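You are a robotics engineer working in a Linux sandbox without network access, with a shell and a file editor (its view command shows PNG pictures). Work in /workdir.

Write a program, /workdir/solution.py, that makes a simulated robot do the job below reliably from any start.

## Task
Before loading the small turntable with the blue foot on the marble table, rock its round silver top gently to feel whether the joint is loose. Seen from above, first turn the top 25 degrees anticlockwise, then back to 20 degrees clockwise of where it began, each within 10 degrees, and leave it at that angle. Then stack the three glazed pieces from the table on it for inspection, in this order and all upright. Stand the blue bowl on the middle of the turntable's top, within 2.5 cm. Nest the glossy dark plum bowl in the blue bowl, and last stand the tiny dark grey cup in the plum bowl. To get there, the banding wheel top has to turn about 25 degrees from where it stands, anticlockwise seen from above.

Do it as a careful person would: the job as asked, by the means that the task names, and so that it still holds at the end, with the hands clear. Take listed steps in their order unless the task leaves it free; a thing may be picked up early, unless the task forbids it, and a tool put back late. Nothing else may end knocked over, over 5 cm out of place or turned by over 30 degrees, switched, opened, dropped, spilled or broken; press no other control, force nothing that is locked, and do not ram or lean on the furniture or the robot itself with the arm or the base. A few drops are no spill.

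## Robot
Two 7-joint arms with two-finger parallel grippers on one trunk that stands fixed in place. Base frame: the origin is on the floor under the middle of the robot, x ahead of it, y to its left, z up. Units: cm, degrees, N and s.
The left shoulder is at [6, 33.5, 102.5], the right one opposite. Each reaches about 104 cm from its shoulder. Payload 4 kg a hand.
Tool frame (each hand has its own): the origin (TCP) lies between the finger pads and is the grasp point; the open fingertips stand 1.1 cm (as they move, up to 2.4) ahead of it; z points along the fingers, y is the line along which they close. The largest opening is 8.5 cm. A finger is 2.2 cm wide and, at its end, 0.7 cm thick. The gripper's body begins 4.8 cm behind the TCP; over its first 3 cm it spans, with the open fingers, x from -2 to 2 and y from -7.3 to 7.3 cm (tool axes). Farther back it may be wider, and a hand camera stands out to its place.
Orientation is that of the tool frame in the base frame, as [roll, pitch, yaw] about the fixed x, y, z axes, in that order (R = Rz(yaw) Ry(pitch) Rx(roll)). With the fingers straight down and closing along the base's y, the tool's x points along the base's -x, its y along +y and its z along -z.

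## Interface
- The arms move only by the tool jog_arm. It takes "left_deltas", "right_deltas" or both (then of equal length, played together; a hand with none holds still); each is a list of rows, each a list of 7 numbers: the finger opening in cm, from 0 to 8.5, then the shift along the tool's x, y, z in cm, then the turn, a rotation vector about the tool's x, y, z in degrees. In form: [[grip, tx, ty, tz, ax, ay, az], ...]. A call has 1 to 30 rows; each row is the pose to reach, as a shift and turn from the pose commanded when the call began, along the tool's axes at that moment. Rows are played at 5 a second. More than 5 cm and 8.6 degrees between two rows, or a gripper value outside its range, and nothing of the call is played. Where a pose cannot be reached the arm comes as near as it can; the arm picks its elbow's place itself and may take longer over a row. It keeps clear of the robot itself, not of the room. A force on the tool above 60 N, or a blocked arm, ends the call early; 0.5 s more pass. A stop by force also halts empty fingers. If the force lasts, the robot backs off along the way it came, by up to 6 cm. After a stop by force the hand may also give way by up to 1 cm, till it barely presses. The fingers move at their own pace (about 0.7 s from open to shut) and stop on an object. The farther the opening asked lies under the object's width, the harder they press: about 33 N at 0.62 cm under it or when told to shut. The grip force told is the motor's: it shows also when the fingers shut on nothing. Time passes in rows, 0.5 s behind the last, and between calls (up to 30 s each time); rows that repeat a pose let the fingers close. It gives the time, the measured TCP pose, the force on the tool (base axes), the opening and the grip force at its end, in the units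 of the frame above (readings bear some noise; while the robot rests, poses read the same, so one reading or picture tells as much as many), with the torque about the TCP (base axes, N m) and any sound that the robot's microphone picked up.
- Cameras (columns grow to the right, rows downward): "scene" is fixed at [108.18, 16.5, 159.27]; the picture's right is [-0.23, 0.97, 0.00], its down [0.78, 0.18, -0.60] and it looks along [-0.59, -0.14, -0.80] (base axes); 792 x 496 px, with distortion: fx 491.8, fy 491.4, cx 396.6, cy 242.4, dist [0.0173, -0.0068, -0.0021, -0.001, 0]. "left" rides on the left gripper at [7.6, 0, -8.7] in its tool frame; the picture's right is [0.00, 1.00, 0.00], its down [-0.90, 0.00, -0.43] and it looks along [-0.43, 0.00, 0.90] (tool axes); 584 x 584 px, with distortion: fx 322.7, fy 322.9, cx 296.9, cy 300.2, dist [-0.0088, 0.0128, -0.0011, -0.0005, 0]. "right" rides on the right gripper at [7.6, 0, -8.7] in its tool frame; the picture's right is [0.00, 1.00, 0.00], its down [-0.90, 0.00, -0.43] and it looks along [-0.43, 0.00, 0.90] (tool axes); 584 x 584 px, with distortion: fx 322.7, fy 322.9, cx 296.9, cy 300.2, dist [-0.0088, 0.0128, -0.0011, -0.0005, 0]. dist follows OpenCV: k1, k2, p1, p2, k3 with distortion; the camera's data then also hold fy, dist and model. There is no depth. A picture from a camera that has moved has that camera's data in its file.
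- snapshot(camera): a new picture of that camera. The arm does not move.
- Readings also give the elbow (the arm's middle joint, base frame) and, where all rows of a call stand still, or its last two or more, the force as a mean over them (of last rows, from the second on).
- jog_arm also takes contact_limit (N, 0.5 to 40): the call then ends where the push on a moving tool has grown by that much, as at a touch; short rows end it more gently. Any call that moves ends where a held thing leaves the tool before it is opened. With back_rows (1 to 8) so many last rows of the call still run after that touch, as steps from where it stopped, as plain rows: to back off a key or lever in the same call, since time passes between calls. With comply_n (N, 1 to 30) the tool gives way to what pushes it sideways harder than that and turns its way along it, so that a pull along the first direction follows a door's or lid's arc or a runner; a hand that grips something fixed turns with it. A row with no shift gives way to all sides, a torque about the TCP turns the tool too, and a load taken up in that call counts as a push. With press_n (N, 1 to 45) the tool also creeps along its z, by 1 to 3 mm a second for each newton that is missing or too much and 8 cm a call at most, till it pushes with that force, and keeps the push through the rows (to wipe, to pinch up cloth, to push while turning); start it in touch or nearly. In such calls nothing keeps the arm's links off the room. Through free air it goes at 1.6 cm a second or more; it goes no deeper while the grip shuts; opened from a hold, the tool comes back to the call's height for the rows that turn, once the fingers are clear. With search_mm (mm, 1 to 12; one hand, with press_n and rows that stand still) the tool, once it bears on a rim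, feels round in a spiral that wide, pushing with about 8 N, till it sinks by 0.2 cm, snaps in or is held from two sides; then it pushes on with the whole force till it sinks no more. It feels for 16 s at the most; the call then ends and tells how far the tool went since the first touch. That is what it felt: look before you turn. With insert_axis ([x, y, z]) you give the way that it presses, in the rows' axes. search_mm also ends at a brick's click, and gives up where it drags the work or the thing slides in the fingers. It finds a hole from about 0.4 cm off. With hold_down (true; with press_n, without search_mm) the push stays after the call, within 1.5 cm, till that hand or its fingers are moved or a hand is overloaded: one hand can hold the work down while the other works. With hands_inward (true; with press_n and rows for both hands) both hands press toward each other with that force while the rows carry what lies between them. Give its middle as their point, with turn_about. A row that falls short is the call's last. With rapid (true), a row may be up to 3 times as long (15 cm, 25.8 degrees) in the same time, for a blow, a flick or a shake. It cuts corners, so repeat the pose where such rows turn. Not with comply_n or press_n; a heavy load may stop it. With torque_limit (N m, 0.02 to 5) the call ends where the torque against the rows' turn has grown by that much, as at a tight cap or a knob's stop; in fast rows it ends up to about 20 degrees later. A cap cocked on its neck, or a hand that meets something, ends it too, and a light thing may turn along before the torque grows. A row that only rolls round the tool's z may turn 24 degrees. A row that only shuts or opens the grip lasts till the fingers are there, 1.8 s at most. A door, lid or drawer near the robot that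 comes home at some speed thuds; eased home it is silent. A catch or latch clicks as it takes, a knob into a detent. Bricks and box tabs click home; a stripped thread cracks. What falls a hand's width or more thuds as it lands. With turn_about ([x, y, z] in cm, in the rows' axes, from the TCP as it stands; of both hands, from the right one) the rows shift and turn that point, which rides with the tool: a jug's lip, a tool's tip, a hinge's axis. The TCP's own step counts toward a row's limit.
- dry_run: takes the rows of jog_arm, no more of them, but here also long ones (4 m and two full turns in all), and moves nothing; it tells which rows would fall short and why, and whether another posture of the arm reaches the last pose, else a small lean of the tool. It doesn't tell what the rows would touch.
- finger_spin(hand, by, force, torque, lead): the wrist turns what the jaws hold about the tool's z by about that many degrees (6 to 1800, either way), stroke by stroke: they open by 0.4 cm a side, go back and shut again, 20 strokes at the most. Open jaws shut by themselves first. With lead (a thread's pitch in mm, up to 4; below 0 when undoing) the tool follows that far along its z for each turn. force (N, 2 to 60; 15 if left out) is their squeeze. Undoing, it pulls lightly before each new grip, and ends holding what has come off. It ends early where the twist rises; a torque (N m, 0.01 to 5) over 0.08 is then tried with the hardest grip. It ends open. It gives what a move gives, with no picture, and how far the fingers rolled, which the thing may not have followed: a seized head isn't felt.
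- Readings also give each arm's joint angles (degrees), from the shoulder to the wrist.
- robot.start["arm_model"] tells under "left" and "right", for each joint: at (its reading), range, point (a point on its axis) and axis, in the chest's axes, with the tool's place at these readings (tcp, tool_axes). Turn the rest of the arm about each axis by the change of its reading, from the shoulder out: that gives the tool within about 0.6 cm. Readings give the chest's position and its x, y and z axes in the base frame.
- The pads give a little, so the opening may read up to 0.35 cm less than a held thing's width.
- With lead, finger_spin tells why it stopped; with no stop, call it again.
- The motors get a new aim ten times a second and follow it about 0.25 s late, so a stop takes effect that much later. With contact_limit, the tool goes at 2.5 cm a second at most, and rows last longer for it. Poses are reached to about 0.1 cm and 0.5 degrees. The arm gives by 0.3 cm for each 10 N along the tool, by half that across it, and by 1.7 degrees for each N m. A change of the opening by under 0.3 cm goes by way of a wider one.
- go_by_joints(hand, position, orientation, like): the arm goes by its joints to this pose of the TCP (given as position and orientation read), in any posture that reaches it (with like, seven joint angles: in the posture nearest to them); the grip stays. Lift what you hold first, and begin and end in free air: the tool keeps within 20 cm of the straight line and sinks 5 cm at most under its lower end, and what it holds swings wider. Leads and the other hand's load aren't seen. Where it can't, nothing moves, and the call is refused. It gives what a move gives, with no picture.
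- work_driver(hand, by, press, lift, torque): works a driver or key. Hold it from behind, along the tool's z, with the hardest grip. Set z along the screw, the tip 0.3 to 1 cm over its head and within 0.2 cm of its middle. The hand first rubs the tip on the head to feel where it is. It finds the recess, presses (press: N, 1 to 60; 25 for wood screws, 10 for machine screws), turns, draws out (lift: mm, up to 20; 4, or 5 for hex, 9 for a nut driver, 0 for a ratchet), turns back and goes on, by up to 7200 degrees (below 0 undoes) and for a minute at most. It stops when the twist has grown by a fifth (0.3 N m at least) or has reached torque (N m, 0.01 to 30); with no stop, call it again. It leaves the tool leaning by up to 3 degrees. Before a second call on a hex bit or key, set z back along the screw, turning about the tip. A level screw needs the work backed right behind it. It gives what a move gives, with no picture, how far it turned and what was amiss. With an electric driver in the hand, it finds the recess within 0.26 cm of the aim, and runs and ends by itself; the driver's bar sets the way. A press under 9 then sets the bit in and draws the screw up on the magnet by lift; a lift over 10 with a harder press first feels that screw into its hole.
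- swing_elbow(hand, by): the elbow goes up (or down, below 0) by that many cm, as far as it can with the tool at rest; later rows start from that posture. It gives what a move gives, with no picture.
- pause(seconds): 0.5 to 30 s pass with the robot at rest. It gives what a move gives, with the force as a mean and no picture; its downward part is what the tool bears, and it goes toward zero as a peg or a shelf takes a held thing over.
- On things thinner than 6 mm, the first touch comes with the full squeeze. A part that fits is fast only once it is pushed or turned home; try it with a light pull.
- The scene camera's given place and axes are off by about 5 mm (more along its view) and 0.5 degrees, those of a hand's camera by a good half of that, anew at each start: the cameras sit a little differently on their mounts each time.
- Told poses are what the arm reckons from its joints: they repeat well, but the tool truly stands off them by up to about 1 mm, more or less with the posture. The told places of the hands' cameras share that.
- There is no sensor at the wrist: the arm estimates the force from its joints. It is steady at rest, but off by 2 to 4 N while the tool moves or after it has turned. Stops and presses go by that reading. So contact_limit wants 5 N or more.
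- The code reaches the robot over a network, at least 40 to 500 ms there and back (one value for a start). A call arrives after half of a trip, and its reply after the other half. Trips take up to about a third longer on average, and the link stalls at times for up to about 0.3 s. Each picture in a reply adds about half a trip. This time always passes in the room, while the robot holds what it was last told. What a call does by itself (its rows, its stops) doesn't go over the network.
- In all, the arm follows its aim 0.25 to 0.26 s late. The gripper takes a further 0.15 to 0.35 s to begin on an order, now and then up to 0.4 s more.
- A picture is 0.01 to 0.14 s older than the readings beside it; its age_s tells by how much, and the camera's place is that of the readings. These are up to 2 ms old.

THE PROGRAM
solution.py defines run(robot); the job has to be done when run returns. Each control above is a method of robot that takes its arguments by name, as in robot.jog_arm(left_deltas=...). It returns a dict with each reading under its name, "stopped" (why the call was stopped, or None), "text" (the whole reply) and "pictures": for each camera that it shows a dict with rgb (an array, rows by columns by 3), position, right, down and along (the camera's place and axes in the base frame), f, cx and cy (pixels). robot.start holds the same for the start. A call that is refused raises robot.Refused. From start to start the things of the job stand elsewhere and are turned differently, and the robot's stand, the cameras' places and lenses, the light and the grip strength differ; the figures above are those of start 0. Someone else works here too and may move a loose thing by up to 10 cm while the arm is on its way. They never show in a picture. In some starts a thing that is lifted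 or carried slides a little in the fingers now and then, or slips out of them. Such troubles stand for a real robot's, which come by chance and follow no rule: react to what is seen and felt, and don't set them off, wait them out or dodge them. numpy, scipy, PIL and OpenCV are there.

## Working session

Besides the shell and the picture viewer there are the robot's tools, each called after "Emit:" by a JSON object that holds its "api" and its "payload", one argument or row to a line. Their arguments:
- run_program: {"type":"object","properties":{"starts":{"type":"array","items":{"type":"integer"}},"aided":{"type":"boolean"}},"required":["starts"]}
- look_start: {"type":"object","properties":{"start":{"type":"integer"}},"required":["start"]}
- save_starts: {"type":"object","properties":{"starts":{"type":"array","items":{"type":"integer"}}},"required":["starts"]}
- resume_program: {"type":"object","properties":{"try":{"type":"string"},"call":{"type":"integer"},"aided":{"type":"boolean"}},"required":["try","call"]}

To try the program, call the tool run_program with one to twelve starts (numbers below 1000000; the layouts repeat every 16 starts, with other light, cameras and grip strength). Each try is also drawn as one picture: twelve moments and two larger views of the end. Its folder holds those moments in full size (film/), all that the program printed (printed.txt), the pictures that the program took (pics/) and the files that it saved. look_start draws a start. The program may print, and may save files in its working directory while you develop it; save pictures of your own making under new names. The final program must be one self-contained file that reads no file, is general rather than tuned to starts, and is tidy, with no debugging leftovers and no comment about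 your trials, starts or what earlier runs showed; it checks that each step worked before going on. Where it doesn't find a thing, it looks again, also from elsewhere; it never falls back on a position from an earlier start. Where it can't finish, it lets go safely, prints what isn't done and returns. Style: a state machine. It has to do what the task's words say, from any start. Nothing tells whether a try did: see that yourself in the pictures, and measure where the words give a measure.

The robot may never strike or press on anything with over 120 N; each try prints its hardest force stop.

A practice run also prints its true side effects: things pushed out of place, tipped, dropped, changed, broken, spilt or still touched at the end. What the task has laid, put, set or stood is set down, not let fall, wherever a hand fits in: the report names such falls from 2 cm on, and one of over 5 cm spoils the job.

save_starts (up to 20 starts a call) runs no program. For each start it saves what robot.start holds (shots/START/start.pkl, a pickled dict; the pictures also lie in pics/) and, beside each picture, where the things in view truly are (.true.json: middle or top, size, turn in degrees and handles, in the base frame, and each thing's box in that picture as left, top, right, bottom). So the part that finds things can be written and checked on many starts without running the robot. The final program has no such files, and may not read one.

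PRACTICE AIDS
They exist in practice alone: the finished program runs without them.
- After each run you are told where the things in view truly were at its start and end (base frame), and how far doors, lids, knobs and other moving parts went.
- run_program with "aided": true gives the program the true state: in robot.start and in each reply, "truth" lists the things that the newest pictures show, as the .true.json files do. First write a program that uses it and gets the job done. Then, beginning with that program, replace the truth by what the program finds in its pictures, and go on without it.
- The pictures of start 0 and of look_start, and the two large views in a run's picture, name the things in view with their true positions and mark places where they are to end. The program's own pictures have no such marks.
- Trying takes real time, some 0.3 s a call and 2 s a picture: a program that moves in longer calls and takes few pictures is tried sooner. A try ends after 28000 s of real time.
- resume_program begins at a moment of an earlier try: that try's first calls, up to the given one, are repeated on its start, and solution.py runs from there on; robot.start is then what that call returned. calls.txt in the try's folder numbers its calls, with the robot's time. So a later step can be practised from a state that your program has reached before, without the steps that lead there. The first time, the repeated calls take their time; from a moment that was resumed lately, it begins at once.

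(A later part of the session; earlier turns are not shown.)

Emit:
{"api": "run_program", "payload": {
  "starts": [1,3,4,5,6,7,8,9,10,12,13,14],
  "aided": true
}}

```text
start 1: the program ran to its end; ended at 194 s after 94 calls; force stops 0; side effects: none; picture: runs/011_start1/film.png
truly, at the start (base frame, cm): banding wheel top middle [55.0, 1.0, 81.7], turned to 90.0 degrees (shut 0.0, open 360.0); glazed bowl middle [59.3, -27.8, 79.1], turned 166.0 degrees; banding wheel plate top [55.0, 1.0, 82.4], turned 180.0 degrees; glazed bowl middle [83.7, -14.6, 78.8], turned 72.0 degrees; glazed bowl top [59.3, -27.8, 76.6], turned 166.0 degrees; glazed cup middle [66.3, 38.5, 78.3], turned -79.0 degrees; plum bowl top [83.7, -14.6, 76.6], turned 72.0 degrees; banding wheel middle [55.0, 1.0, 78.1], turned 90.0 degrees; calliper leg middle [52.9, -39.7, 76.6], turned to 0.0 degrees (shut 0.0, open 60.0); calliper wing nut middle [45.5, -42.0, 77.4], turned to 0.0 degrees (shut 0.0, open 180.0); wooden callipers middle [54.3, -43.8, 76.9], turned 180.0 degrees; stirring stick middle [77.9, 22.0, 85.3], turned -177.0 degrees; lid middle [85.0, -41.0, 104.7], turned -100.0 degrees; glaze brush middle [77.1, 23.0, 85.4], turned -174.0 degrees; wine glass middle [72.0, -51.0, 85.7], turned 180.0 degrees; white wine bottle middle [85.0, -41.0, 90.8], turned -100.0 degrees
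truly, at the end (base frame, cm): banding wheel top middle [55.0, 1.0, 81.7], turned to 70.1 degrees (shut 0.0, open 360.0); glazed bowl middle [55.1, 1.0, 85.6], turned -150.0 degrees; banding wheel plate top [55.0, 1.0, 82.4], turned 160.0 degrees; glazed bowl middle [55.2, 1.0, 85.9], turned 128.0 degrees; glazed bowl top [55.1, 1.0, 83.0], turned -150.0 degrees; glazed cup middle [55.3, 1.1, 86.0], turned -99.0 degrees; plum bowl top [55.2, 1.0, 83.6], turned 128.0 degrees; calliper wing nut middle [45.5, -42.0, 77.4], turned to 0.0 degrees (shut 0.0, open 180.0); calliper leg middle [52.9, -39.7, 76.6], turned to 0.0 degrees (shut 0.0, open 60.0); wooden callipers middle [54.3, -43.8, 76.9], turned 180.0 degrees; rubber stamp middle [51.0, -60.0, 79.5], turned -90.0 degrees; wine glass middle [72.0, -51.0, 85.7], turned 180.0 degrees
truly, parts that move: banding wheel top turns from 0 (shut) to 360 (open) degrees: 90 at the start, 69.6 to 115.6 on the way, 70.1 at the end; calliper leg turns from 0 (shut) to 60 (open) degrees: 0 at the start, 0 to 0 on the way, 0 at the end; calliper wing nut turns from 0 (shut) to 180 (open) degrees: 0 at the start, 0 to 0 on the way, 0 at the end
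Done: the top was rocked and stands at -22 degrees, with the pieces stacked on it.

start 3: the program ran to its end; ended at 195 s after 95 calls; force stops 0; side effects: none; picture: runs/011_start3/film.png
truly, at the start (base frame, cm): banding wheel top middle [55.0, 6.0, 81.7], turned to 90.0 degrees (shut 0.0, open 360.0); glazed bowl middle [65.0, -23.0, 79.1], turned 180.0 degrees; banding wheel plate top [55.0, 6.0, 82.4], turned 180.0 degrees; glazed bowl middle [74.0, -4.0, 78.8], turned -161.0 degrees; glazed bowl top [65.0, -23.0, 76.6], turned 180.0 degrees; glazed cup middle [69.6, 11.4, 78.3], turned 52.0 degrees; plum bowl top [74.0, -4.0, 76.6], turned -161.0 degrees; calliper leg middle [52.9, -34.7, 76.6], turned to 0.0 degrees (shut 0.0, open 60.0); banding wheel middle [55.0, 6.0, 78.1], turned 90.0 degrees; calliper wing nut middle [45.5, -37.0, 77.4], turned to 0.0 degrees (shut 0.0, open 180.0); wooden callipers middle [54.3, -38.8, 76.9], turned 180.0 degrees; wine glass middle [72.0, -46.0, 85.7], turned 180.0 degrees; lid middle [85.0, -36.0, 104.7], turned -100.0 degrees; white wine bottle middle [85.0, -36.0, 90.8], turned -100.0 degrees; stirring stick middle [77.9, 27.0, 85.3], turned -177.0 degrees; glaze brush middle [77.1, 28.0, 85.4], turned -174.0 degrees
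truly, at the end (base frame, cm): banding wheel top middle [55.0, 6.0, 81.7], turned to 69.3 degrees (shut 0.0, open 360.0); glazed bowl middle [54.8, 5.5, 85.6], turned -110.0 degrees; glazed bowl middle [54.6, 5.4, 85.9], turned -110.0 degrees; glazed bowl top [54.8, 5.5, 83.0], turned -110.0 degrees; glazed cup middle [54.4, 5.1, 86.0], turned -77.0 degrees; plum bowl top [54.6, 5.4, 83.6], turned -110.0 degrees; calliper wing nut middle [45.5, -37.0, 77.4], turned to 0.0 degrees (shut 0.0, open 180.0); calliper leg middle [52.9, -34.7, 76.6], turned to 0.0 degrees (shut 0.0, open 60.0); wooden callipers middle [54.3, -38.8, 76.9], turned 180.0 degrees; rubber stamp middle [51.0, -55.0, 79.5], turned -90.0 degrees; wine glass middle [72.0, -46.0, 85.7], turned 180.0 degrees
truly, parts that move: banding wheel top turns from 0 (shut) to 360 (open) degrees: 90 at the start, 69.3 to 114 on the way, 69.3 at the end; calliper leg turns from 0 (shut) to 60 (open) degrees: 0 at the start, 0 to 0 on the way, 0 at the end; calliper wing nut turns from 0 (shut) to 180 (open) degrees: 0 at the start, 0 to 0 on the way, 0 at the end
Done: the top was rocked and stands at -22 degrees, with the pieces stacked on it.

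start 4: the program ran to its end; ended at 205 s after 106 calls; force stops 0; side effects: none; picture: runs/011_start4/film.png
truly, at the start (base frame, cm): banding wheel top middle [55.0, 6.0, 81.7], turned to 90.0 degrees (shut 0.0, open 360.0); glazed bowl middle [54.4, -24.0, 79.1], turned -92.0 degrees; banding wheel plate top [55.0, 6.0, 82.4], turned 180.0 degrees; glazed bowl middle [76.8, -8.0, 78.8], turned 43.0 degrees; glazed bowl top [54.4, -24.0, 76.6], turned -92.0 degrees; glazed cup middle [51.7, 43.9, 78.3], turned -2.0 degrees; plum bowl top [76.8, -8.0, 76.6], turned 43.0 degrees; banding wheel middle [55.0, 6.0, 78.1], turned 90.0 degrees; stirring stick middle [77.9, 27.0, 85.3], turned -177.0 degrees; glaze brush middle [77.1, 28.0, 85.4], turned -174.0 degrees; glaze jar lid middle [78.0, 42.0, 84.4], turned -90.0 degrees; calliper wing nut middle [45.5, -37.0, 77.4], turned to 0.0 degrees (shut 0.0, open 180.0); calliper leg middle [52.9, -34.7, 76.6], turned to 0.0 degrees (shut 0.0, open 60.0); brush beaker middle [80.0, 28.0, 80.8], turned 180.0 degrees; glaze jar middle [78.0, 42.0, 80.4], turned -90.0 degrees; wooden callipers middle [54.3, -38.8, 76.9], turned 180.0 degrees
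truly, at the end (base frame, cm): banding wheel top middle [55.0, 6.0, 81.7], turned to 68.2 degrees (shut 0.0, open 360.0); glazed bowl middle [55.2, 5.9, 85.6], turned -70.0 degrees; banding wheel plate top [55.0, 6.0, 82.4], turned 158.0 degrees; glazed bowl middle [55.0, 5.8, 85.9], turned 71.0 degrees; glazed bowl top [55.2, 5.9, 83.0], turned -70.0 degrees; glazed cup middle [54.9, 5.8, 86.0], turned -42.0 degrees; plum bowl top [55.0, 5.8, 83.6], turned 71.0 degrees; calliper wing nut middle [45.5, -37.0, 77.4], turned to 0.0 degrees (shut 0.0, open 180.0); calliper leg middle [52.9, -34.7, 76.6], turned to 0.0 degrees (shut 0.0, open 60.0); wooden callipers middle [54.3, -38.8, 76.9], turned 180.0 degrees; rubber stamp middle [51.0, -55.0, 79.5], turned -90.0 degrees; wine glass middle [72.0, -46.0, 85.7], turned 180.0 degrees
truly, parts that move: banding wheel top turns from 0 (shut) to 360 (open) degrees: 90 at the start, 68.2 to 115.3 on the way, 68.2 at the end; calliper wing nut turns from 0 (shut) to 180 (open) degrees: 0 at the start, 0 to 0 on the way, 0 at the end; calliper leg turns from 0 (shut) to 60 (open) degrees: 0 at the start, 0 to 0 on the way, 0 at the end; ink pad lid turns from 0 (shut) to 150 (open) degrees: -0 at the start, -0 to -0 on the way, -0 at the end
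Done: the top was rocked and stands at -23 degrees, with the pieces stacked on it.

start 5: the program ran to its end; ended at 214 s after 94 calls; force stops 0; side effects: none; picture: runs/011_start5/film.png
truly, at the start (base frame, cm): banding wheel top middle [55.0, -4.0, 81.7], turned to 90.0 degrees (shut 0.0, open 360.0); glazed bowl middle [65.7, -31.6, 79.1], turned -170.0 degrees; banding wheel plate top [55.0, -4.0, 82.4], turned 180.0 degrees; glazed bowl middle [85.2, -21.9, 78.8], turned 56.0 degrees; glazed bowl top [65.7, -31.6, 76.6], turned -170.0 degrees; glazed cup middle [62.3, 29.5, 78.3], turned -58.0 degrees; plum bowl top [85.2, -21.9, 76.6], turned 56.0 degrees; calliper wing nut middle [45.5, -47.0, 77.4], turned to 0.0 degrees (shut 0.0, open 180.0); calliper leg middle [52.9, -44.7, 76.6], turned to 0.0 degrees (shut 0.0, open 60.0); wooden callipers middle [54.3, -48.8, 76.9], turned 180.0 degrees; banding wheel middle [55.0, -4.0, 78.1], turned 90.0 degrees; wine glass middle [72.0, -56.0, 85.7], turned 180.0 degrees; stirring stick middle [77.9, 17.0, 85.3], turned -177.0 degrees; lid middle [85.0, -46.0, 104.7], turned -100.0 degrees; glaze brush middle [77.1, 18.0, 85.4], turned -174.0 degrees
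truly, at the end (base frame, cm): banding wheel top middle [55.0, -4.0, 81.7], turned to 68.3 degrees (shut 0.0, open 360.0); glazed bowl middle [55.1, -4.1, 85.6], turned -116.0 degrees; banding wheel plate top [55.0, -4.0, 82.4], turned 158.0 degrees; glazed bowl middle [55.1, -4.2, 85.9], turned 95.0 degrees; glazed bowl top [55.1, -4.1, 83.0], turned -116.0 degrees; glazed cup middle [54.9, -4.2, 86.0], turned -97.0 degrees; plum bowl top [55.1, -4.2, 83.6], turned 95.0 degrees; calliper wing nut middle [45.5, -47.0, 77.4], turned to 0.0 degrees (shut 0.0, open 180.0); calliper leg middle [52.9, -44.7, 76.6], turned to 0.0 degrees (shut 0.0, open 60.0); wooden callipers middle [54.3, -48.8, 76.9], turned 180.0 degrees; unfired clay bowl middle [55.0, 62.0, 78.7], turned 180.0 degrees; wine glass middle [72.0, -56.0, 85.7], turned 180.0 degrees; rubber stamp middle [51.0, -65.0, 79.5], turned -90.0 degrees
truly, parts that move: banding wheel top turns from 0 (shut) to 360 (open) degrees: 90 at the start, 68.3 to 114.4 on the way, 68.3 at the end; calliper wing nut turns from 0 (shut) to 180 (open) degrees: 0 at the start, 0 to 0 on the way, 0 at the end; calliper leg turns from 0 (shut) to 60 (open) degrees: 0 at the start, 0 to 0 on the way, 0 at the end
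Done: the top was rocked and stands at -23 degrees, with the pieces stacked on it.

start 6: the program ran to its end; ended at 204 s after 93 calls; force stops 0; side effects: none; picture: runs/011_start6/film.png
truly, at the start (base frame, cm): banding wheel top middle [55.0, -4.0, 81.7], turned to 90.0 degrees (shut 0.0, open 360.0); glazed bowl middle [62.4, -34.1, 79.1], turned -6.0 degrees; banding wheel plate top [55.0, -4.0, 82.4], turned 180.0 degrees; glazed bowl middle [83.7, -12.1, 78.8], turned -132.0 degrees; glazed bowl top [62.4, -34.1, 76.6], turned -6.0 degrees; glazed cup middle [56.3, 32.9, 78.3], turned 157.0 degrees; plum bowl top [83.7, -12.1, 76.6], turned -132.0 degrees; banding wheel middle [55.0, -4.0, 78.1], turned 90.0 degrees; stirring stick middle [77.9, 17.0, 85.3], turned -177.0 degrees; glaze brush middle [77.1, 18.0, 85.4], turned -174.0 degrees; calliper wing nut middle [45.5, -47.0, 77.4], turned to 0.0 degrees (shut 0.0, open 180.0); calliper leg middle [52.9, -44.7, 76.6], turned to 0.0 degrees (shut 0.0, open 60.0)
truly, at the end (base frame, cm): banding wheel top middle [55.0, -4.0, 81.7], turned to 72.9 degrees (shut 0.0, open 360.0); glazed bowl middle [55.1, -3.9, 85.6], turned 31.0 degrees; banding wheel plate top [55.0, -4.0, 82.4], turned 163.0 degrees; glazed bowl middle [54.9, -4.0, 85.9], turned -115.0 degrees; glazed bowl top [55.1, -3.9, 83.0], turned 31.0 degrees; glazed cup middle [54.8, -4.1, 86.0], turned 105.0 degrees; plum bowl top [54.9, -4.0, 83.6], turned -115.0 degrees; calliper wing nut middle [45.5, -47.0, 77.4], turned to 0.0 degrees (shut 0.0, open 180.0); calliper leg middle [52.9, -44.7, 76.6], turned to 0.0 degrees (shut 0.0, open 60.0); wooden callipers middle [54.3, -48.8, 76.9], turned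 -180.0 degrees; unfired clay bowl middle [55.0, 62.0, 78.7], turned -180.0 degrees; wine glass middle [72.0, -56.0, 85.7], turned -180.0 degrees; rubber stamp middle [51.0, -65.0, 79.5], turned -90.0 degrees
truly, parts that move: banding wheel top turns from 0 (shut) to 360 (open) degrees: 90 at the start, 71.2 to 115.3 on the way, 72.9 at the end; calliper wing nut turns from 0 (shut) to 180 (open) degrees: 0 at the start, 0 to 0 on the way, 0 at the end; calliper leg turns from 0 (shut) to 60 (open) degrees: 0 at the start, 0 to 0 on the way, 0 at the end
Done: the top was rocked and stands at -19 degrees, with the pieces stacked on it.

start 7: the program ran to its end; ended at 205 s after 103 calls; force stops 0; side effects: none; picture: runs/011_start7/film.png
truly, at the start (base frame, cm): banding wheel top middle [55.0, 1.0, 81.7], turned to 90.0 degrees (shut 0.0, open 360.0); glazed bowl middle [48.2, -28.0, 79.1], turned -83.0 degrees; banding wheel plate top [55.0, 1.0, 82.4], turned 180.0 degrees; glazed bowl middle [67.9, -16.1, 78.8], turned -5.0 degrees; glazed bowl top [48.2, -28.0, 76.6], turned -83.0 degrees; glazed cup middle [54.2, 31.8, 78.3], turned -112.0 degrees; plum bowl top [67.9, -16.1, 76.6], turned -5.0 degrees; calliper wing nut middle [45.5, -42.0, 77.4], turned to 0.0 degrees (shut 0.0, open 180.0); calliper leg middle [52.9, -39.7, 76.6], turned to 0.0 degrees (shut 0.0, open 60.0); wooden callipers middle [54.3, -43.8, 76.9], turned 180.0 degrees; banding wheel middle [55.0, 1.0, 78.1], turned 90.0 degrees; wine glass middle [72.0, -51.0, 85.7], turned 180.0 degrees; stirring stick middle [77.9, 22.0, 85.3], turned -177.0 degrees; glaze brush middle [77.1, 23.0, 85.4], turned -174.0 degrees; rubber stamp middle [51.0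, -60.0, 79.5], turned -90.0 degrees
truly, at the end (base frame, cm): banding wheel top middle [55.0, 1.0, 81.7], turned to 68.9 degrees (shut 0.0, open 360.0); glazed bowl middle [54.9, 0.6, 85.6], turned 7.0 degrees; banding wheel plate top [55.0, 1.0, 82.4], turned 159.0 degrees; glazed bowl middle [54.7, 0.3, 86.1], turned -15.0 degrees; glazed bowl top [54.9, 0.6, 83.0], turned 7.0 degrees; glazed cup middle [54.8, 0.3, 86.2], turned -111.0 degrees; plum bowl top [54.5, 0.1, 83.9], turned -15.0 degrees; calliper wing nut middle [45.5, -42.0, 77.4], turned to 0.0 degrees (shut 0.0, open 180.0); calliper leg middle [52.9, -39.7, 76.6], turned to 0.0 degrees (shut 0.0, open 60.0); wooden callipers middle [54.3, -43.8, 76.9], turned 180.0 degrees; rubber stamp middle [51.0, -60.0, 79.5], turned -90.0 degrees; wine glass middle [72.0, -51.0, 85.7], turned 180.0 degrees
truly, parts that move: banding wheel top turns from 0 (shut) to 360 (open) degrees: 90 at the start, 68.9 to 114.9 on the way, 68.9 at the end; calliper wing nut turns from 0 (shut) to 180 (open) degrees: 0 at the start, 0 to 0 on the way, 0 at the end; calliper leg turns from 0 (shut) to 60 (open) degrees: 0 at the start, 0 to 0 on the way, 0 at the end; ink pad lid turns from 0 (shut) to 150 (open) degrees: -0 at the start, -0 to -0 on the way, -0 at the end
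Done: the top was rocked and stands at -23 degrees, with the pieces stacked on it.

start 8: the program ran to its end; ended at 244 s after 112 calls; force stops 0; side effects: none; picture: runs/011_start8/film.png
truly, at the start (base frame, cm): banding wheel top middle [60.0, 6.0, 81.7], turned to 90.0 degrees (shut 0.0, open 360.0); glazed bowl middle [65.7, -26.5, 79.1], turned -96.0 degrees; banding wheel plate top [60.0, 6.0, 82.4], turned 180.0 degrees; glazed bowl middle [85.1, -4.4, 78.8], turned -41.0 degrees; glazed bowl top [65.7, -26.5, 76.6], turned -96.0 degrees; glazed cup middle [66.0, 32.1, 78.3], turned -3.0 degrees; plum bowl top [85.1, -4.4, 76.6], turned -41.0 degrees; calliper wing nut middle [50.5, -37.0, 77.4], turned to 0.0 degrees (shut 0.0, open 180.0); calliper leg middle [57.9, -34.7, 76.6], turned to 0.0 degrees (shut 0.0, open 60.0); wooden callipers middle [59.3, -38.8, 76.9], turned 180.0 degrees; banding wheel middle [60.0, 6.0, 78.1], turned 90.0 degrees; stirring stick middle [82.9, 27.0, 85.3], turned -177.0 degrees; wine glass middle [77.0, -46.0, 85.7], turned 180.0 degrees; glaze brush middle [82.1, 28.0, 85.4], turned -174.0 degrees; rubber stamp middle [56.0, -55.0, 79.5], turned -90.0 degrees; lid middle [90.0, -36.0, 104.7], turned -100.0 degrees
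truly, at the end (base frame, cm): banding wheel top middle [60.0, 6.0, 81.7], turned to 68.5 degrees (shut 0.0, open 360.0); glazed bowl middle [60.8, 5.8, 85.6], turned -27.0 degrees; banding wheel plate top [60.0, 6.0, 82.4], turned 158.0 degrees; glazed bowl middle [60.7, 5.9, 85.9], turned -59.0 degrees; glazed bowl top [60.8, 5.8, 83.0], turned -27.0 degrees; glazed cup middle [60.7, 6.0, 86.0], turned -32.0 degrees; plum bowl top [60.7, 5.9, 83.6], turned -59.0 degrees; calliper wing nut middle [50.5, -37.0, 77.4], turned to 0.0 degrees (shut 0.0, open 180.0); calliper leg middle [57.9, -34.7, 76.6], turned to 0.0 degrees (shut 0.0, open 60.0); wooden callipers middle [59.3, -38.8, 76.9], turned 180.0 degrees; rubber stamp middle [56.0, -55.0, 79.5], turned -90.0 degrees; wine glass middle [77.0, -46.0, 85.7], turned 180.0 degrees
truly, parts that move: banding wheel top turns from 0 (shut) to 360 (open) degrees: 90 at the start, 67.3 to 115.2 on the way, 68.5 at the end; calliper wing nut turns from 0 (shut) to 180 (open) degrees: 0 at the start, 0 to 0 on the way, 0 at the end; calliper leg turns from 0 (shut) to 60 (open) degrees: 0 at the start, 0 to 0 on the way, 0 at the end; ink pad lid turns from 0 (shut) to 150 (open) degrees: -0 at the start, -0 to -0 on the way, -0 at the end
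Done: the top was rocked and stands at -24 degrees, with the pieces stacked on it.

start 9: the program ran to its end; ended at 186 s after 97 calls; force stops 0; side effects: glazed bowl was let fall 2 cm into its place; picture: runs/011_start9/film.png
truly, at the start (base frame, cm): banding wheel top middle [60.0, 1.0, 81.7], turned to 90.0 degrees (shut 0.0, open 360.0); glazed bowl middle [75.6, -31.7, 79.1], turned -88.0 degrees; banding wheel plate top [60.0, 1.0, 82.4], turned 180.0 degrees; glazed bowl middle [80.0, -8.5, 78.8], turned -42.0 degrees; glazed bowl top [75.6, -31.7, 76.6], turned -88.0 degrees; glazed cup middle [76.0, 12.3, 78.3], turned -156.0 degrees; plum bowl top [80.0, -8.5, 76.6], turned -42.0 degrees; calliper wing nut middle [50.5, -42.0, 77.4], turned to 0.0 degrees (shut 0.0, open 180.0); calliper leg middle [57.9, -39.7, 76.6], turned to 0.0 degrees (shut 0.0, open 60.0); wooden callipers middle [59.3, -43.8, 76.9], turned 180.0 degrees; banding wheel middle [60.0, 1.0, 78.1], turned 90.0 degrees; stirring stick middle [82.9, 22.0, 85.3], turned -177.0 degrees; glaze brush middle [82.1, 23.0, 85.4], turned -174.0 degrees; glaze jar lid middle [83.0, 37.0, 84.4], turned -90.0 degrees; wine glass middle [77.0, -51.0, 85.7], turned 180.0 degrees; brush beaker middle [85.0, 23.0, 80.8], turned 180.0 degrees
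truly, at the end (base frame, cm): banding wheel top middle [60.0, 1.0, 81.7], turned to 69.6 degrees (shut 0.0, open 360.0); glazed bowl middle [60.0, 1.0, 85.6], turned 0.0 degrees; banding wheel plate top [60.0, 1.0, 82.4], turned 160.0 degrees; glazed bowl middle [60.0, 1.0, 85.9], turned -9.0 degrees; glazed bowl top [60.0, 1.0, 83.0], turned 0.0 degrees; glazed cup middle [60.0, 1.1, 86.0], turned 134.0 degrees; plum bowl top [60.0, 1.0, 83.6], turned -9.0 degrees; calliper wing nut middle [50.5, -42.0, 77.4], turned to 0.0 degrees (shut 0.0, open 180.0); calliper leg middle [57.9, -39.7, 76.6], turned to 0.0 degrees (shut 0.0, open 60.0); wooden callipers middle [59.3, -43.8, 76.9], turned 180.0 degrees; rubber stamp middle [56.0, -60.0, 79.5], turned -90.0 degrees
truly, parts that move: banding wheel top turns from 0 (shut) to 360 (open) degrees: 90 at the start, 69.6 to 115 on the way, 69.6 at the end; calliper wing nut turns from 0 (shut) to 180 (open) degrees: 0 at the start, 0 to 0 on the way, 0 at the end; calliper leg turns from 0 (shut) to 60 (open) degrees: 0 at the start, 0 to 0 on the way, 0 at the end
Done: the top was rocked and stands at -22 degrees, with the pieces stacked on it.

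start 10: the program ran to its end; ended at 210 s after 96 calls; force stops 0; side effects: none; picture: runs/011_start10/film.png
truly, at the start (base frame, cm): banding wheel top middle [50.0, 1.0, 81.7], turned to 90.0 degrees (shut 0.0, open 360.0); glazed bowl middle [60.0, -28.0, 79.1], turned 180.0 degrees; banding wheel plate top [50.0, 1.0, 82.4], turned 180.0 degrees; glazed bowl middle [80.1, -11.2, 78.8], turned 36.0 degrees; glazed bowl top [60.0, -28.0, 76.6], turned 180.0 degrees; glazed cup middle [45.6, 48.4, 78.3], turned 116.0 degrees; plum bowl top [80.1, -11.2, 76.6], turned 36.0 degrees; stirring stick middle [72.9, 22.0, 85.3], turned -177.0 degrees; glaze brush middle [72.1, 23.0, 85.4], turned -174.0 degrees; banding wheel middle [50.0, 1.0, 78.1], turned 90.0 degrees; glaze jar lid middle [73.0, 37.0, 84.4], turned -90.0 degrees; brush beaker middle [75.0, 23.0, 80.8], turned 180.0 degrees; glaze jar middle [73.0, 37.0, 80.4], turned -90.0 degrees; calliper leg middle [47.9, -39.7, 76.6], turned to 0.0 degrees (shut 0.0, open 60.0); bisque tile middle [70.0, 52.0, 76.4], turned -176.0 degrees; calliper wing nut middle [40.5, -42.0, 77.4], turned to 0.0 degrees (shut 0.0, open 180.0)
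truly, at the end (base frame, cm): banding wheel top middle [50.0, 1.0, 81.7], turned to 71.8 degrees (shut 0.0, open 360.0); glazed bowl middle [50.2, 1.3, 85.6], turned -163.0 degrees; banding wheel plate top [50.0, 1.0, 82.4], turned 162.0 degrees; glazed bowl middle [49.9, 1.1, 86.1], turned 76.0 degrees; glazed bowl top [50.2, 1.3, 83.0], turned -163.0 degrees; glazed cup middle [49.5, 0.9, 86.3], turned 68.0 degrees; plum bowl top [49.7, 0.9, 83.9], turned 76.0 degrees; calliper wing nut middle [40.5, -42.0, 77.4], turned to 0.0 degrees (shut 0.0, open 180.0); calliper leg middle [47.9, -39.7, 76.6], turned to 0.0 degrees (shut 0.0, open 60.0); wooden callipers middle [49.3, -43.8, 76.9], turned 180.0 degrees; wine glass middle [67.0, -51.0, 85.7], turned 180.0 degrees; rubber stamp middle [46.0, -60.0, 79.5], turned -90.0 degrees; lid middle [80.0, -41.0, 104.7], turned -100.0 degrees; glaze jar lid middle [73.0, 37.0, 84.4], turned -90.0 degrees; stirring stick middle [72.9, 22.0, 85.3], turned -177.0 degrees; glaze brush middle [72.1, 23.0, 85.4], turned -174.0 degrees
truly, parts that move: banding wheel top turns from 0 (shut) to 360 (open) degrees: 90 at the start, 69.8 to 114.8 on the way, 71.8 at the end; calliper leg turns from 0 (shut) to 60 (open) degrees: 0 at the start, 0 to 0 on the way, 0 at the end; calliper wing nut turns from 0 (shut) to 180 (open) degrees: 0 at the start, 0 to 0 on the way, 0 at the end
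Done: the top was rocked and stands at -20 degrees, with the pieces stacked on it.

start 12: the program ran to its end; ended at 210 s after 98 calls; force stops 0; side effects: none; picture: runs/011_start12/film.png
truly, at the start (base frame, cm): banding wheel top middle [55.0, -4.0, 81.7], turned to 90.0 degrees (shut 0.0, open 360.0); glazed bowl middle [74.0, -32.2, 79.1], turned -8.0 degrees; banding wheel plate top [55.0, -4.0, 82.4], turned 180.0 degrees; glazed bowl middle [76.6, -12.7, 78.8], turned -137.0 degrees; glazed bowl top [74.0, -32.2, 76.6], turned -8.0 degrees; glazed cup middle [61.6, 34.3, 78.3], turned 85.0 degrees; plum bowl top [76.6, -12.7, 76.6], turned -137.0 degrees; calliper wing nut middle [45.5, -47.0, 77.4], turned to 0.0 degrees (shut 0.0, open 180.0); calliper leg middle [52.9, -44.7, 76.6], turned to 0.0 degrees (shut 0.0, open 60.0); stirring stick middle [77.9, 17.0, 85.3], turned -177.0 degrees; glaze brush middle [77.1, 18.0, 85.4], turned -174.0 degrees; glaze jar lid middle [78.0, 32.0, 84.4], turned -90.0 degrees; wooden callipers middle [54.3, -48.8, 76.9], turned 180.0 degrees; banding wheel middle [55.0, -4.0, 78.1], turned 90.0 degrees; glaze jar middle [78.0, 32.0, 80.4], turned -90.0 degrees; brush beaker middle [80.0, 18.0, 80.8], turned 180.0 degrees
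truly, at the end (base frame, cm): banding wheel top middle [55.0, -4.0, 81.7], turned to 70.4 degrees (shut 0.0, open 360.0); glazed bowl middle [54.8, -4.2, 85.6], turned 57.0 degrees; glazed bowl middle [54.6, -4.3, 85.9], turned -85.0 degrees; glazed cup middle [54.7, -4.3, 86.0], turned 45.0 degrees; plum bowl top [54.6, -4.3, 83.6], turned -85.0 degrees; calliper wing nut middle [45.5, -47.0, 77.4], turned to 0.0 degrees (shut 0.0, open 180.0); calliper leg middle [52.9, -44.7, 76.6], turned to 0.0 degrees (shut 0.0, open 60.0); wooden callipers middle [54.3, -48.8, 76.9], turned 180.0 degrees; unfired clay bowl middle [55.0, 62.0, 78.7], turned 180.0 degrees; wine glass middle [72.0, -56.0, 85.7], turned 180.0 degrees; rubber stamp middle [51.0, -65.0, 79.5], turned -90.0 degrees
truly, parts that move: banding wheel top turns from 0 (shut) to 360 (open) degrees: 90 at the start, 70.2 to 115.3 on the way, 70.4 at the end; calliper wing nut turns from 0 (shut) to 180 (open) degrees: 0 at the start, 0 to 0 on the way, 0 at the end; calliper leg turns from 0 (shut) to 60 (open) degrees: 0 at the start, 0 to 0 on the way, 0 at the end
Done: the top was rocked and stands at -22 degrees, with the pieces stacked on it.

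start 13: the program ran to its end; ended at 242 s after 109 calls; force stops 0; side effects: none; picture: runs/011_start13/film.png
truly, at the start (base frame, cm): banding wheel top middle [55.0, -4.0, 81.7], turned to 90.0 degrees (shut 0.0, open 360.0); glazed bowl middle [59.8, -33.7, 79.1], turned 1.0 degrees; banding wheel plate top [55.0, -4.0, 82.4], turned 180.0 degrees; glazed bowl middle [81.5, -17.6, 78.8], turned -165.0 degrees; glazed bowl top [59.8, -33.7, 76.6], turned 1.0 degrees; glazed cup middle [45.6, 13.3, 78.3], turned -118.0 degrees; plum bowl top [81.5, -17.6, 76.6], turned -165.0 degrees; calliper leg middle [52.9, -44.7, 76.6], turned to 0.0 degrees (shut 0.0, open 60.0); calliper wing nut middle [45.5, -47.0, 77.4], turned to 0.0 degrees (shut 0.0, open 180.0); wooden callipers middle [54.3, -48.8, 76.9], turned -180.0 degrees; wine glass middle [72.0, -56.0, 85.7], turned -180.0 degrees; banding wheel middle [55.0, -4.0, 78.1], turned 90.0 degrees; rubber stamp middle [51.0, -65.0, 79.5], turned -90.0 degrees; white wine bottle middle [85.0, -46.0, 90.8], turned -100.0 degrees; stirring stick middle [77.9, 17.0, 85.3], turned -177.0 degrees; glaze brush middle [77.1, 18.0, 85.4], turned -174.0 degrees
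truly, at the end (base frame, cm): banding wheel top middle [55.0, -4.0, 81.7], turned to 69.2 degrees (shut 0.0, open 360.0); glazed bowl middle [55.2, -4.0, 85.6], turned 91.0 degrees; banding wheel plate top [55.0, -4.0, 82.4], turned 159.0 degrees; glazed bowl middle [55.2, -4.0, 85.9], turned -150.0 degrees; glazed bowl top [55.2, -4.0, 83.0], turned 91.0 degrees; glazed cup middle [55.5, -4.1, 86.0], turned -132.0 degrees; plum bowl top [55.2, -4.0, 83.6], turned -150.0 degrees; calliper wing nut middle [45.5, -47.0, 77.4], turned to 0.0 degrees (shut 0.0, open 180.0); calliper leg middle [52.9, -44.7, 76.6], turned to 0.0 degrees (shut 0.0, open 60.0); wooden callipers middle [54.3, -48.8, 76.9], turned -180.0 degrees; unfired clay bowl middle [55.0, 62.0, 78.7], turned -180.0 degrees; wine glass middle [72.0, -56.0, 85.7], turned -180.0 degrees; rubber stamp middle [51.0, -65.0, 79.5], turned -90.0 degrees
truly, parts that move: banding wheel top turns from 0 (shut) to 360 (open) degrees: 90 at the start, 69.2 to 116 on the way, 69.2 at the end; calliper leg turns from 0 (shut) to 60 (open) degrees: 0 at the start, 0 to 0 on the way, 0 at the end; calliper wing nut turns from 0 (shut) to 180 (open) degrees: 0 at the start, 0 to 0 on the way, 0 at the end
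Done: the top was rocked and stands at -23 degrees, with the pieces stacked on it.

start 14: the program ran to its end; ended at 238 s after 128 calls; force stops 0; side effects: none; picture: runs/011_start14/film.png
truly, at the start (base frame, cm): banding wheel top middle [60.0, 1.0, 81.7], turned to 90.0 degrees (shut 0.0, open 360.0); glazed bowl middle [60.2, -24.2, 79.1], turned -170.0 degrees; banding wheel plate top [60.0, 1.0, 82.4], turned 180.0 degrees; glazed bowl middle [90.9, -6.8, 78.8], turned 84.0 degrees; glazed bowl top [60.2, -24.2, 76.6], turned -170.0 degrees; glazed cup middle [64.7, 12.9, 78.3], turned 103.0 degrees; plum bowl top [90.9, -6.8, 76.6], turned 84.0 degrees; calliper wing nut middle [50.5, -42.0, 77.4], turned to 0.0 degrees (shut 0.0, open 180.0); calliper leg middle [57.9, -39.7, 76.6], turned to 0.0 degrees (shut 0.0, open 60.0); banding wheel middle [60.0, 1.0, 78.1], turned 90.0 degrees; wooden callipers middle [59.3, -43.8, 76.9], turned 180.0 degrees
truly, at the end (base frame, cm): banding wheel top middle [60.0, 1.0, 81.7], turned to 69.7 degrees (shut 0.0, open 360.0); glazed bowl middle [59.5, 0.4, 85.6], turned -150.0 degrees; glazed bowl middle [59.5, 0.4, 85.9], turned 115.0 degrees; glazed cup middle [59.3, 0.5, 86.0], turned 77.0 degrees; plum bowl top [59.5, 0.4, 83.6], turned 115.0 degrees; calliper wing nut middle [50.5, -42.0, 77.4], turned to 0.0 degrees (shut 0.0, open 180.0); calliper leg middle [57.9, -39.7, 76.6], turned to 0.0 degrees (shut 0.0, open 60.0); wooden callipers middle [59.3, -43.8, 76.9], turned 180.0 degrees; rubber stamp middle [56.0, -60.0, 79.5], turned -90.0 degrees
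truly, parts that move: banding wheel top turns from 0 (shut) to 360 (open) degrees: 90 at the start, 69.5 to 115 on the way, 69.7 at the end; calliper wing nut turns from 0 (shut) to 180 (open) degrees: 0 at the start, 0 to 0 on the way, 0 at the end; calliper leg turns from 0 (shut) to 60 (open) degrees: 0 at the start, 0 to 0 on the way, 0 at the end
Done: the top was rocked and stands at -22 degrees, with the pieces stacked on it.
```

```bash
cd /workdir; cat > dev/rep.py <<'E'
import sys,re,glob,numpy as np
for r in sorted(sum([glob.glob(f'/workdir/runs/{a}*') for a in sys.argv[1:]],[]),key=lambda s:(s.split('_')[0],int(s.split('start')[1]))):
    L=open(r+'/log.txt').read().split('\n'); st={}; out=[]; state=''; op=8; extra=[]
    for i,l in enumerate(L):
        if re.match('[A-Z_]+ ',l): state=l.split(); views=0
        if l.startswith('!!') or 'PUT_BACK' in l or 'False' in l and 'follow' in l: extra.append(l.strip()[:110])
        if l.startswith('TURN_WHEEL') and 'blue' not in l: extra.append(l)
        if 'read_wheel' in l:
            views+=1
            if views>1: extra.append(f'view{views}-{state[1]}')
        if '> grasp' in l:
            m=re.search(r'grasp (.)\w+ (\S+) .*tip (\d+).*roll (\S+) stretch (\S+) fit (.)\w+ room (\S+) risk (\S+)',l); out.append(f'\n    {state[1]:4} {m[1]} {m[2]} tip{m[3]} roll{m[4]} str{m[5]} {m[6]} room{m[7]} risk{m[8]}')
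        m=re.match(r'  (\d+) (\w+)',l)
        if m:
            prev=dict(st)
            for n,v in re.findall(r' (blue|plum|cup)=(\(.*?\))',l): st[n]=eval(v)
            for v in re.findall(r' top=(\S+)',l): st['top']=float(v)
            o=re.search(r' o=(\S+)',l)
            if o:
                o=float(o[1])
                if state[0]=='SET_DOWN' and o>op+.6:
                    n=state[1]; out.append(f" | #{m[1]} fall {prev[n][0][2]-st[n][0][2]:.1f} tilt {prev[n][2]}>{st[n][2]} off {np.round(np.subtract(prev[n][0],prev['blue'][0])[:2],1)} bluemove {np.round(np.subtract(st['blue'][0],prev['blue'][0])[:2],1)} top {st['top']-prev['top']:+.1f}")
                op=o
    print(r.split('/')[-1],'top',st['top'],'tilts',[st[n][2] for n in ('blue','plum','cup') if n in st],extra,''.join(out))
E
python dev/rep.py 011
```

```text
011_start1 top 70.1 tilts [0, 0, 0] [] 
    blue r 4.0 tip16 roll74 str39.8 T room11.9 risk0.0012 | #42 fall 0.1 tilt 0>0 off [0. 0.] bluemove [0. 0.] top +0.3
    plum r 4.0 tip13 roll71 str68.0 T room10.6 risk0.0002 | #64 fall 1.8 tilt 2>0 off [-0.1 -0.1] bluemove [0. 0.] top -0.3
    cup  l 7.0 tip0 roll137 str61.1 T room20.8 risk0.0011 | #89 fall 0.0 tilt 0>0 off [0.2 0.1] bluemove [0. 0.] top +0.0
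011_start3 top 69.3 tilts [0, 0, 0] [] 
    blue r 4.0 tip16 roll54 str47.6 T room10.0 risk0.0014 | #42 fall 0.3 tilt 0>0 off [0. 0.] bluemove [-0.1 -0.1] top +0.0
    plum r 4.0 tip13 roll61 str62.7 T room1.6 risk0.0000 | #64 fall 1.9 tilt 1>0 off [-0.1  0. ] bluemove [0. 0.] top -0.1
    cup  l 7.0 tip0 roll-15 str67.6 T room2.0 risk0.0001 | #90 fall 0.0 tilt 0>0 off [-0.4 -0.4] bluemove [0. 0.] top +0.0
011_start4 top 68.2 tilts [0, 0, 0] ['> follow_piece False plum@[76.7  -7.9  78.84] lean 0.0 err [-3.   -4.7   0.04] true 0', 'view2-None', 'view3-None'] 
    blue r 4.0 tip16 roll109 str35.8 T room18.9 risk0.0001 | #42 fall 0.0 tilt 0>0 off [0. 0.] bluemove [0. 0.] top -0.3
    plum r 4.0 tip13 roll59 str64.3 T room5.5 risk0.0000
    plum r 4.0 tip18 roll89 str64.9 T room4.1 risk0.0001 | #72 fall 1.4 tilt 0>0 off [-0.2 -0.1] bluemove [ 0.  -0.1] top +0.0
    cup  l 7.0 tip0 roll116 str47.6 T room19.3 risk0.0000 | #97 fall 0.0 tilt 0>0 off [-0.3 -0.1] bluemove [0. 0.] top +0.0
011_start5 top 68.3 tilts [0, 0, 0] [] 
    blue r 4.0 tip16 roll61 str46.7 T room9.1 risk0.0023 | #41 fall 0.0 tilt 0>0 off [0. 0.] bluemove [0.1 0. ] top -1.0
    plum r 4.0 tip13 roll80 str67.5 T room12.5 risk0.0000 | #64 fall 1.9 tilt 2>0 off [-0.3  0. ] bluemove [-0.1  0. ] top +0.0
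    cup  l 7.0 tip0 roll106 str56.8 T room15.6 risk0.0000 | #89 fall 0.0 tilt 0>0 off [-0.2 -0.2] bluemove [0. 0.] top +0.0
011_start6 top 72.9 tilts [0, 0, 0] [] 
    blue r 4.0 tip16 roll88 str41.9 T room13.1 risk0.0000 | #41 fall 0.2 tilt 2>0 off [0. 0.] bluemove [0.  0.1] top +1.8
    plum r 4.0 tip13 roll103 str68.0 T room8.0 risk0.0016 | #63 fall 1.6 tilt 2>0 off [-0.1 -0.1] bluemove [ 0.  -0.1] top -0.1
    cup  l 7.0 tip0 roll107 str50.8 T room18.5 risk0.0000 | #88 fall 0.0 tilt 2>0 off [-0.3 -0.2] bluemove [0. 0.] top +0.0
011_start7 top 68.9 tilts [0, 6, 6] ['> follow_piece False blue@[ 47.91 -28.16  79.15] lean 0.0 err [-8.39  2.14  0.05] true 0'] 
    blue r 4.0 tip19 roll149 str36.6 T room18.6 risk0.0000
    blue r 4.0 tip16 roll27 str43.9 T room8.8 risk0.0013 | #51 fall 0.1 tilt 0>0 off [0. 0.] bluemove [-0.2 -0.3] top -0.2
    plum r 4.0 tip13 roll151 str57.5 T room11.2 risk0.0000 | #73 fall 1.5 tilt 2>6 off [-0.1  0. ] bluemove [0. 0.] top +0.0
    cup  l 7.0 tip20 roll152 str38.5 T room14.4 risk0.0046 | #98 fall 0.2 tilt 1>6 off [-0.1 -0.4] bluemove [0. 0.] top -0.8
011_start8 top 68.5 tilts [0, 0, 0] ['> follow_piece False blue@[ 65.63 -26.28  79.15] lean 0.0 err [-3.67 -4.88  0.05] true 0', '> follow_piece False cup@[65.95 31.92 78.3 ] lean 0.0 err [-0.05 -0.18 -0.  ] true 0'] 
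    blue r 4.0 tip16 roll46 str70.9 T room17.4 risk0.0001
    blue r 4.0 tip25 roll53 str56.3 T room5.6 risk0.0000 | #52 fall 0.0 tilt 1>0 off [0. 0.] bluemove [0.  0.1] top +0.9
    plum l 4.0 tip23 roll94 str69.4 T room3.5 risk0.0000 | #76 fall 1.8 tilt 0>0 off [0. 0.] bluemove [0. 0.] top +0.1
    cup  l 7.0 tip20 roll124 str65.6 T room12.6 risk0.0000
    cup  l 7.0 tip0 roll105 str60.6 T room9.1 risk0.0000 | #107 fall 0.0 tilt 0>0 off [-0.1  0.2] bluemove [0. 0.] top +0.0
011_start9 top 69.6 tilts [0, 0, 0] ['view2-None'] 
    blue r 4.0 tip16 roll30 str61.2 T room8.1 risk0.0000 | #42 fall 0.2 tilt 1>0 off [0. 0.] bluemove [ 0.  -0.1] top +0.0
    plum r 4.0 tip13 roll71 str66.0 T room2.3 risk0.0076 | #64 fall 2.2 tilt 2>0 off [-0.1  0.1] bluemove [0. 0.] top -0.1
    cup  l 7.0 tip10 roll48 str69.6 T room3.9 risk0.0219 | #88 fall 0.0 tilt 0>0 off [0.  0.1] bluemove [0. 0.] top +0.0
011_start10 top 71.8 tilts [0, 6, 6] [] 
    blue r 4.0 tip16 roll145 str62.1 T room9.0 risk0.0000 | #43 fall 0.1 tilt 1>0 off [0. 0.] bluemove [0.  0.3] top +0.3
    plum r 4.0 tip13 roll77 str64.9 T room10.4 risk0.0000 | #66 fall 1.6 tilt 1>6 off [-0.1 -0.1] bluemove [0. 0.] top -0.7
    cup  l 7.0 tip0 roll115 str42.9 T room28.6 risk0.0850 | #91 fall 0.1 tilt 1>6 off [-0.6 -0.5] bluemove [0. 0.] top +0.3
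011_start12 top 70.4 tilts [0, 0, 0] ['view2-None'] 
    blue r 4.0 tip16 roll50 str56.1 T room8.1 risk0.0000 | #41 fall 0.2 tilt 1>0 off [0. 0.] bluemove [0. 0.] top +0.0
    plum r 4.0 tip13 roll69 str61.7 T room2.5 risk0.0000 | #63 fall 1.8 tilt 0>0 off [0. 0.] bluemove [-0.1 -0.2] top +0.0
    cup  l 7.0 tip0 roll112 str56.2 T room20.0 risk0.0000 | #88 fall 0.0 tilt 0>0 off [-0.1 -0.1] bluemove [0. 0.] top +0.0
011_start13 top 69.2 tilts [0, 0, 0] ['> follow_piece False cup@[45.33 13.05 78.3 ] lean 0.0 err [-0.97 -8.35 -0.  ] true 0'] 
    blue r 4.0 tip21 roll37 str41.6 T room2.5 risk0.0005 | #44 fall 0.0 tilt 1>0 off [0. 0.] bluemove [0.1 0. ] top -0.5
    plum r 4.0 tip13 roll111 str65.0 T room8.3 risk0.0003 | #66 fall 1.7 tilt 1>0 off [-0.2 -0.2] bluemove [0. 0.] top +0.0
    cup  l 7.0 tip20 roll103 str41.0 T room3.8 risk0.0000
    cup  l 7.0 tip20 roll126 str35.1 T room10.8 risk0.0046 | #104 fall 0.0 tilt 0>0 off [ 0.3 -0.2] bluemove [0. 0.] top +0.0
011_start14 top 69.7 tilts [0, 0, 0] ["!! SNAG carry Snag('the right arm did not get where it should: stopped in row 2 (right hand): the held thing l", 'view2-plum', 'view2-cup', '> follow_piece False cup@[64.48 12.87 78.3 ] lean 0.0 err [-0.22 -0.03 -0.  ] true 0', 'view2-None'] 
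    blue r 4.0 tip19 roll46 str46.2 T room6.6 risk0.0000
    blue r 4.0 tip16 roll27 str39.1 T room9.3 risk0.0000 | #61 fall 0.2 tilt 1>0 off [0. 0.] bluemove [-0.6 -0.7] top +0.3
    plum r 4.0 tip23 roll86 str70.6 T room7.7 risk0.0213 | #85 fall 1.9 tilt 0>0 off [ 0.  -0.1] bluemove [-0.1  0. ] top +0.0
    cup  l 7.0 tip20 roll109 str65.1 T room1.8 risk0.0283
    cup  l 7.0 tip20 roll88 str61.0 T room1.6 risk0.0012 | #119 fall 0.0 tilt 1>0 off [-0.2  0.1] bluemove [0. 0.] top -0.2
```

```bash
cd /workdir; grep -B12 -A8 "SNAG" runs/011_start14/log.txt | cut -c1-260; for s in 4 9 12 14; do grep -A9 "INSPECT None" runs/011_start$s/log.txt | grep read_wheel | cut -c1-290; done; grep -h -A9 "follow_piece False cup" runs/011_start{8,14}/log.txt | grep "cup=" | cut -c1-200
```

```text
    > follow_piece True blue@[ 60.07 -24.14  79.15] lean 0.0 err [-0.13  0.06  0.05] true 0
PICK_UP blue
  31 jog_ r t=68.7 P=[53.45,-21.99,82.39] o=4.0 F=[1.3,0.8,2.1] J6,7=[48.6,4.8] 
  32 snap r t=68.7 
    > follow_piece True blue@[ 60.04 -24.1   79.15] lean 0.0 err [-0.16  0.1   0.05] true 0
  33 jog_ r t=71.4 P=[53.43,-22.02,82.46] o=0.44 F=[1.4,0.5,0.9] J6,7=[48.6,5.7] blue=([59.8,-25.0,79.4],-178.0,2) 
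  34 jog_ r t=74.0 P=[53.38,-22.04,84.41] o=0.44 F=[1.2,0.9,-0.6] J6,7=[50.8,8.2] blue=([59.8,-25.0,81.3],-178.0,2) 
CARRY blue
  35 snap r t=74.0 blue=([59.7,-25.0,81.3],-178.0,2) 
    > read_hold [0.63 5.   7.72] blue@[ 59.7  -24.82  81.48] lean 1.4 err [-0.    0.18  0.18] true 2
  36 jog_ r t=75.9 P=[53.39,-22.02,91.14] o=0.0 F=[0.7,1.2,0.5] J6,7=[58.5,15.7] blue=([52.0,-20.5,79.8],173.0,14) 
  37 jog_ r t=76.9 P=[53.47,-21.71,91.08] o=0.0 F=[-1.3,1.1,-0.4] J6,7=[58.4,17.0] blue=([51.7,-23.6,80.1],146.0,25) stopped in row 2 (right hand): the held thing left the tool; the commanded pose is now the
!! SNAG carry Snag('the right arm did not get where it should: stopped in row 2 (right hand): the held thing left the tool; the commanded pose is now the measured one')
RECOVER blue
  38 jog_ r t=78.7 P=[53.47,-21.71,91.08] o=4.0 F=[-1.1,1.3,-0.4] J6,7=[58.4,17.0] blue=([51.6,-22.0,79.1],139.0,0) 
  39 jog_ r t=81.1 P=[52.79,-21.04,93.96] o=4.0 F=[0.1,-0.1,1.5] J6,7=[62.1,19.0] 
  40 jog_ r t=82.1 P=[52.21,-20.23,97.08] o=4.0 F=[-0.7,0.7,1.4] J6,7=[66.4,21.0] 
INSPECT blue
  41 jog_ r t=87.1 P=[53.9,-1.79,97.86] o=8.48 F=[1.1,-1.7,8.8] J6,7=[66.3,109.4] 
  42 jog_ r t=88.3 P=[54.06,-0.3,97.94] o=8.48 F=[1.4,-1.0,7.5] J6,7=[66.7,116.2] 
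  43 snap r t=88.3 
    > read_wheel [55.12  5.81 82.4 ] angle -23.0 true -21.8 blue@[55.21  5.76 85.55] lean 0.0 err [ 0.01 -0.14 -0.05] true 0 | plum@[55.01  5.51 86.04] lean 1.6 err [ 0.01 -0.29  0.14] true 0
    > read_wheel [55.12  5.81 82.4 ] angle -23.0 true -21.8 blue@[55.21  5.76 85.55] lean 0.0 err [ 0.01 -0.14 -0.05] true 0 | plum@[55.01  5.51 86.04] lean 1.6 err [ 0.01 -0.29  0.14] true 0
    > read_wheel [55.12  5.81 82.4 ] angle -23.0 true -21.8 blue@[55.25  5.75 85.55] lean 0.0 err [ 0.05 -0.15 -0.05] true 0 | plum@[55.18  5.5  85.99] lean 2.3 err [ 0.18 -0.3   0.09] true 0 | cup@[54.77  5.65 85.88] lean 5.5 err [-0.13 -0.15 -0.12] true 0
    > read_wheel [59.85  0.87 82.4 ] angle -22.0 true -20.4 blue@[59.67  0.79 85.55] lean 0.0 err [-0.33 -0.21 -0.05] true 0 | plum@[59.65  0.72 85.93] lean 1.3 err [-0.35 -0.28  0.03] true 0
    > read_wheel [59.85  0.87 82.4 ] angle -22.0 true -20.4 blue@[59.3   0.57 85.55] lean 0.0 err [-0.7  -0.43 -0.05] true 0 | plum@[59.5   0.66 85.81] lean 1.0 err [-0.5  -0.34 -0.09] true 0 | cup@[59.92  1.07 85.73] lean 3.4 err [-0.08 -0.03 -0.27] true 0
    > read_wheel [55.   -4.04 82.4 ] angle -22.0 true -19.6 blue@[54.72 -4.23 85.55] lean 0.0 err [-0.08 -0.03 -0.05] true 0 | plum@[54.63 -4.44 86.06] lean 2.1 err [ 0.03 -0.14  0.16] true 0
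    > read_wheel [55.   -4.04 82.4 ] angle -22.0 true -19.6 blue@[54.54 -4.33 85.55] lean 0.0 err [-0.26 -0.13 -0.05] true 0 | plum@[54.61 -4.41 85.85] lean 3.0 err [ 0.01 -0.11 -0.05] true 0 | cup@[54.85 -4.12 85.84] lean 2.9 err [ 0.15  0.18 -0.16] true 0
    > read_wheel [59.9  0.9 82.4] angle None true -20.3 blue@[59.26  0.24 85.55] lean 0.0 err [-0.24 -0.16 -0.05] true 0 | plum@[59.37  0.23 85.9 ] lean 2.5 err [-0.13 -0.17 -0.  ] true 0 | cup@[58.91  0.74 85.89] lean 8.7 err [-0.39  0.24 -0.11] true 0
    > read_wheel [59.89  0.84 82.4 ] angle -22.0 true -20.3 blue@[59.26  0.24 85.55] lean 0.0 err [-0.24 -0.16 -0.05] true 0 | plum@[59.37  0.23 85.9 ] lean 2.5 err [-0.13 -0.17 -0.  ] true 0 | cup@[58.91  0.74 85.89] lean 8.7 err [-0.39  0.24 -0.11] true 0
```

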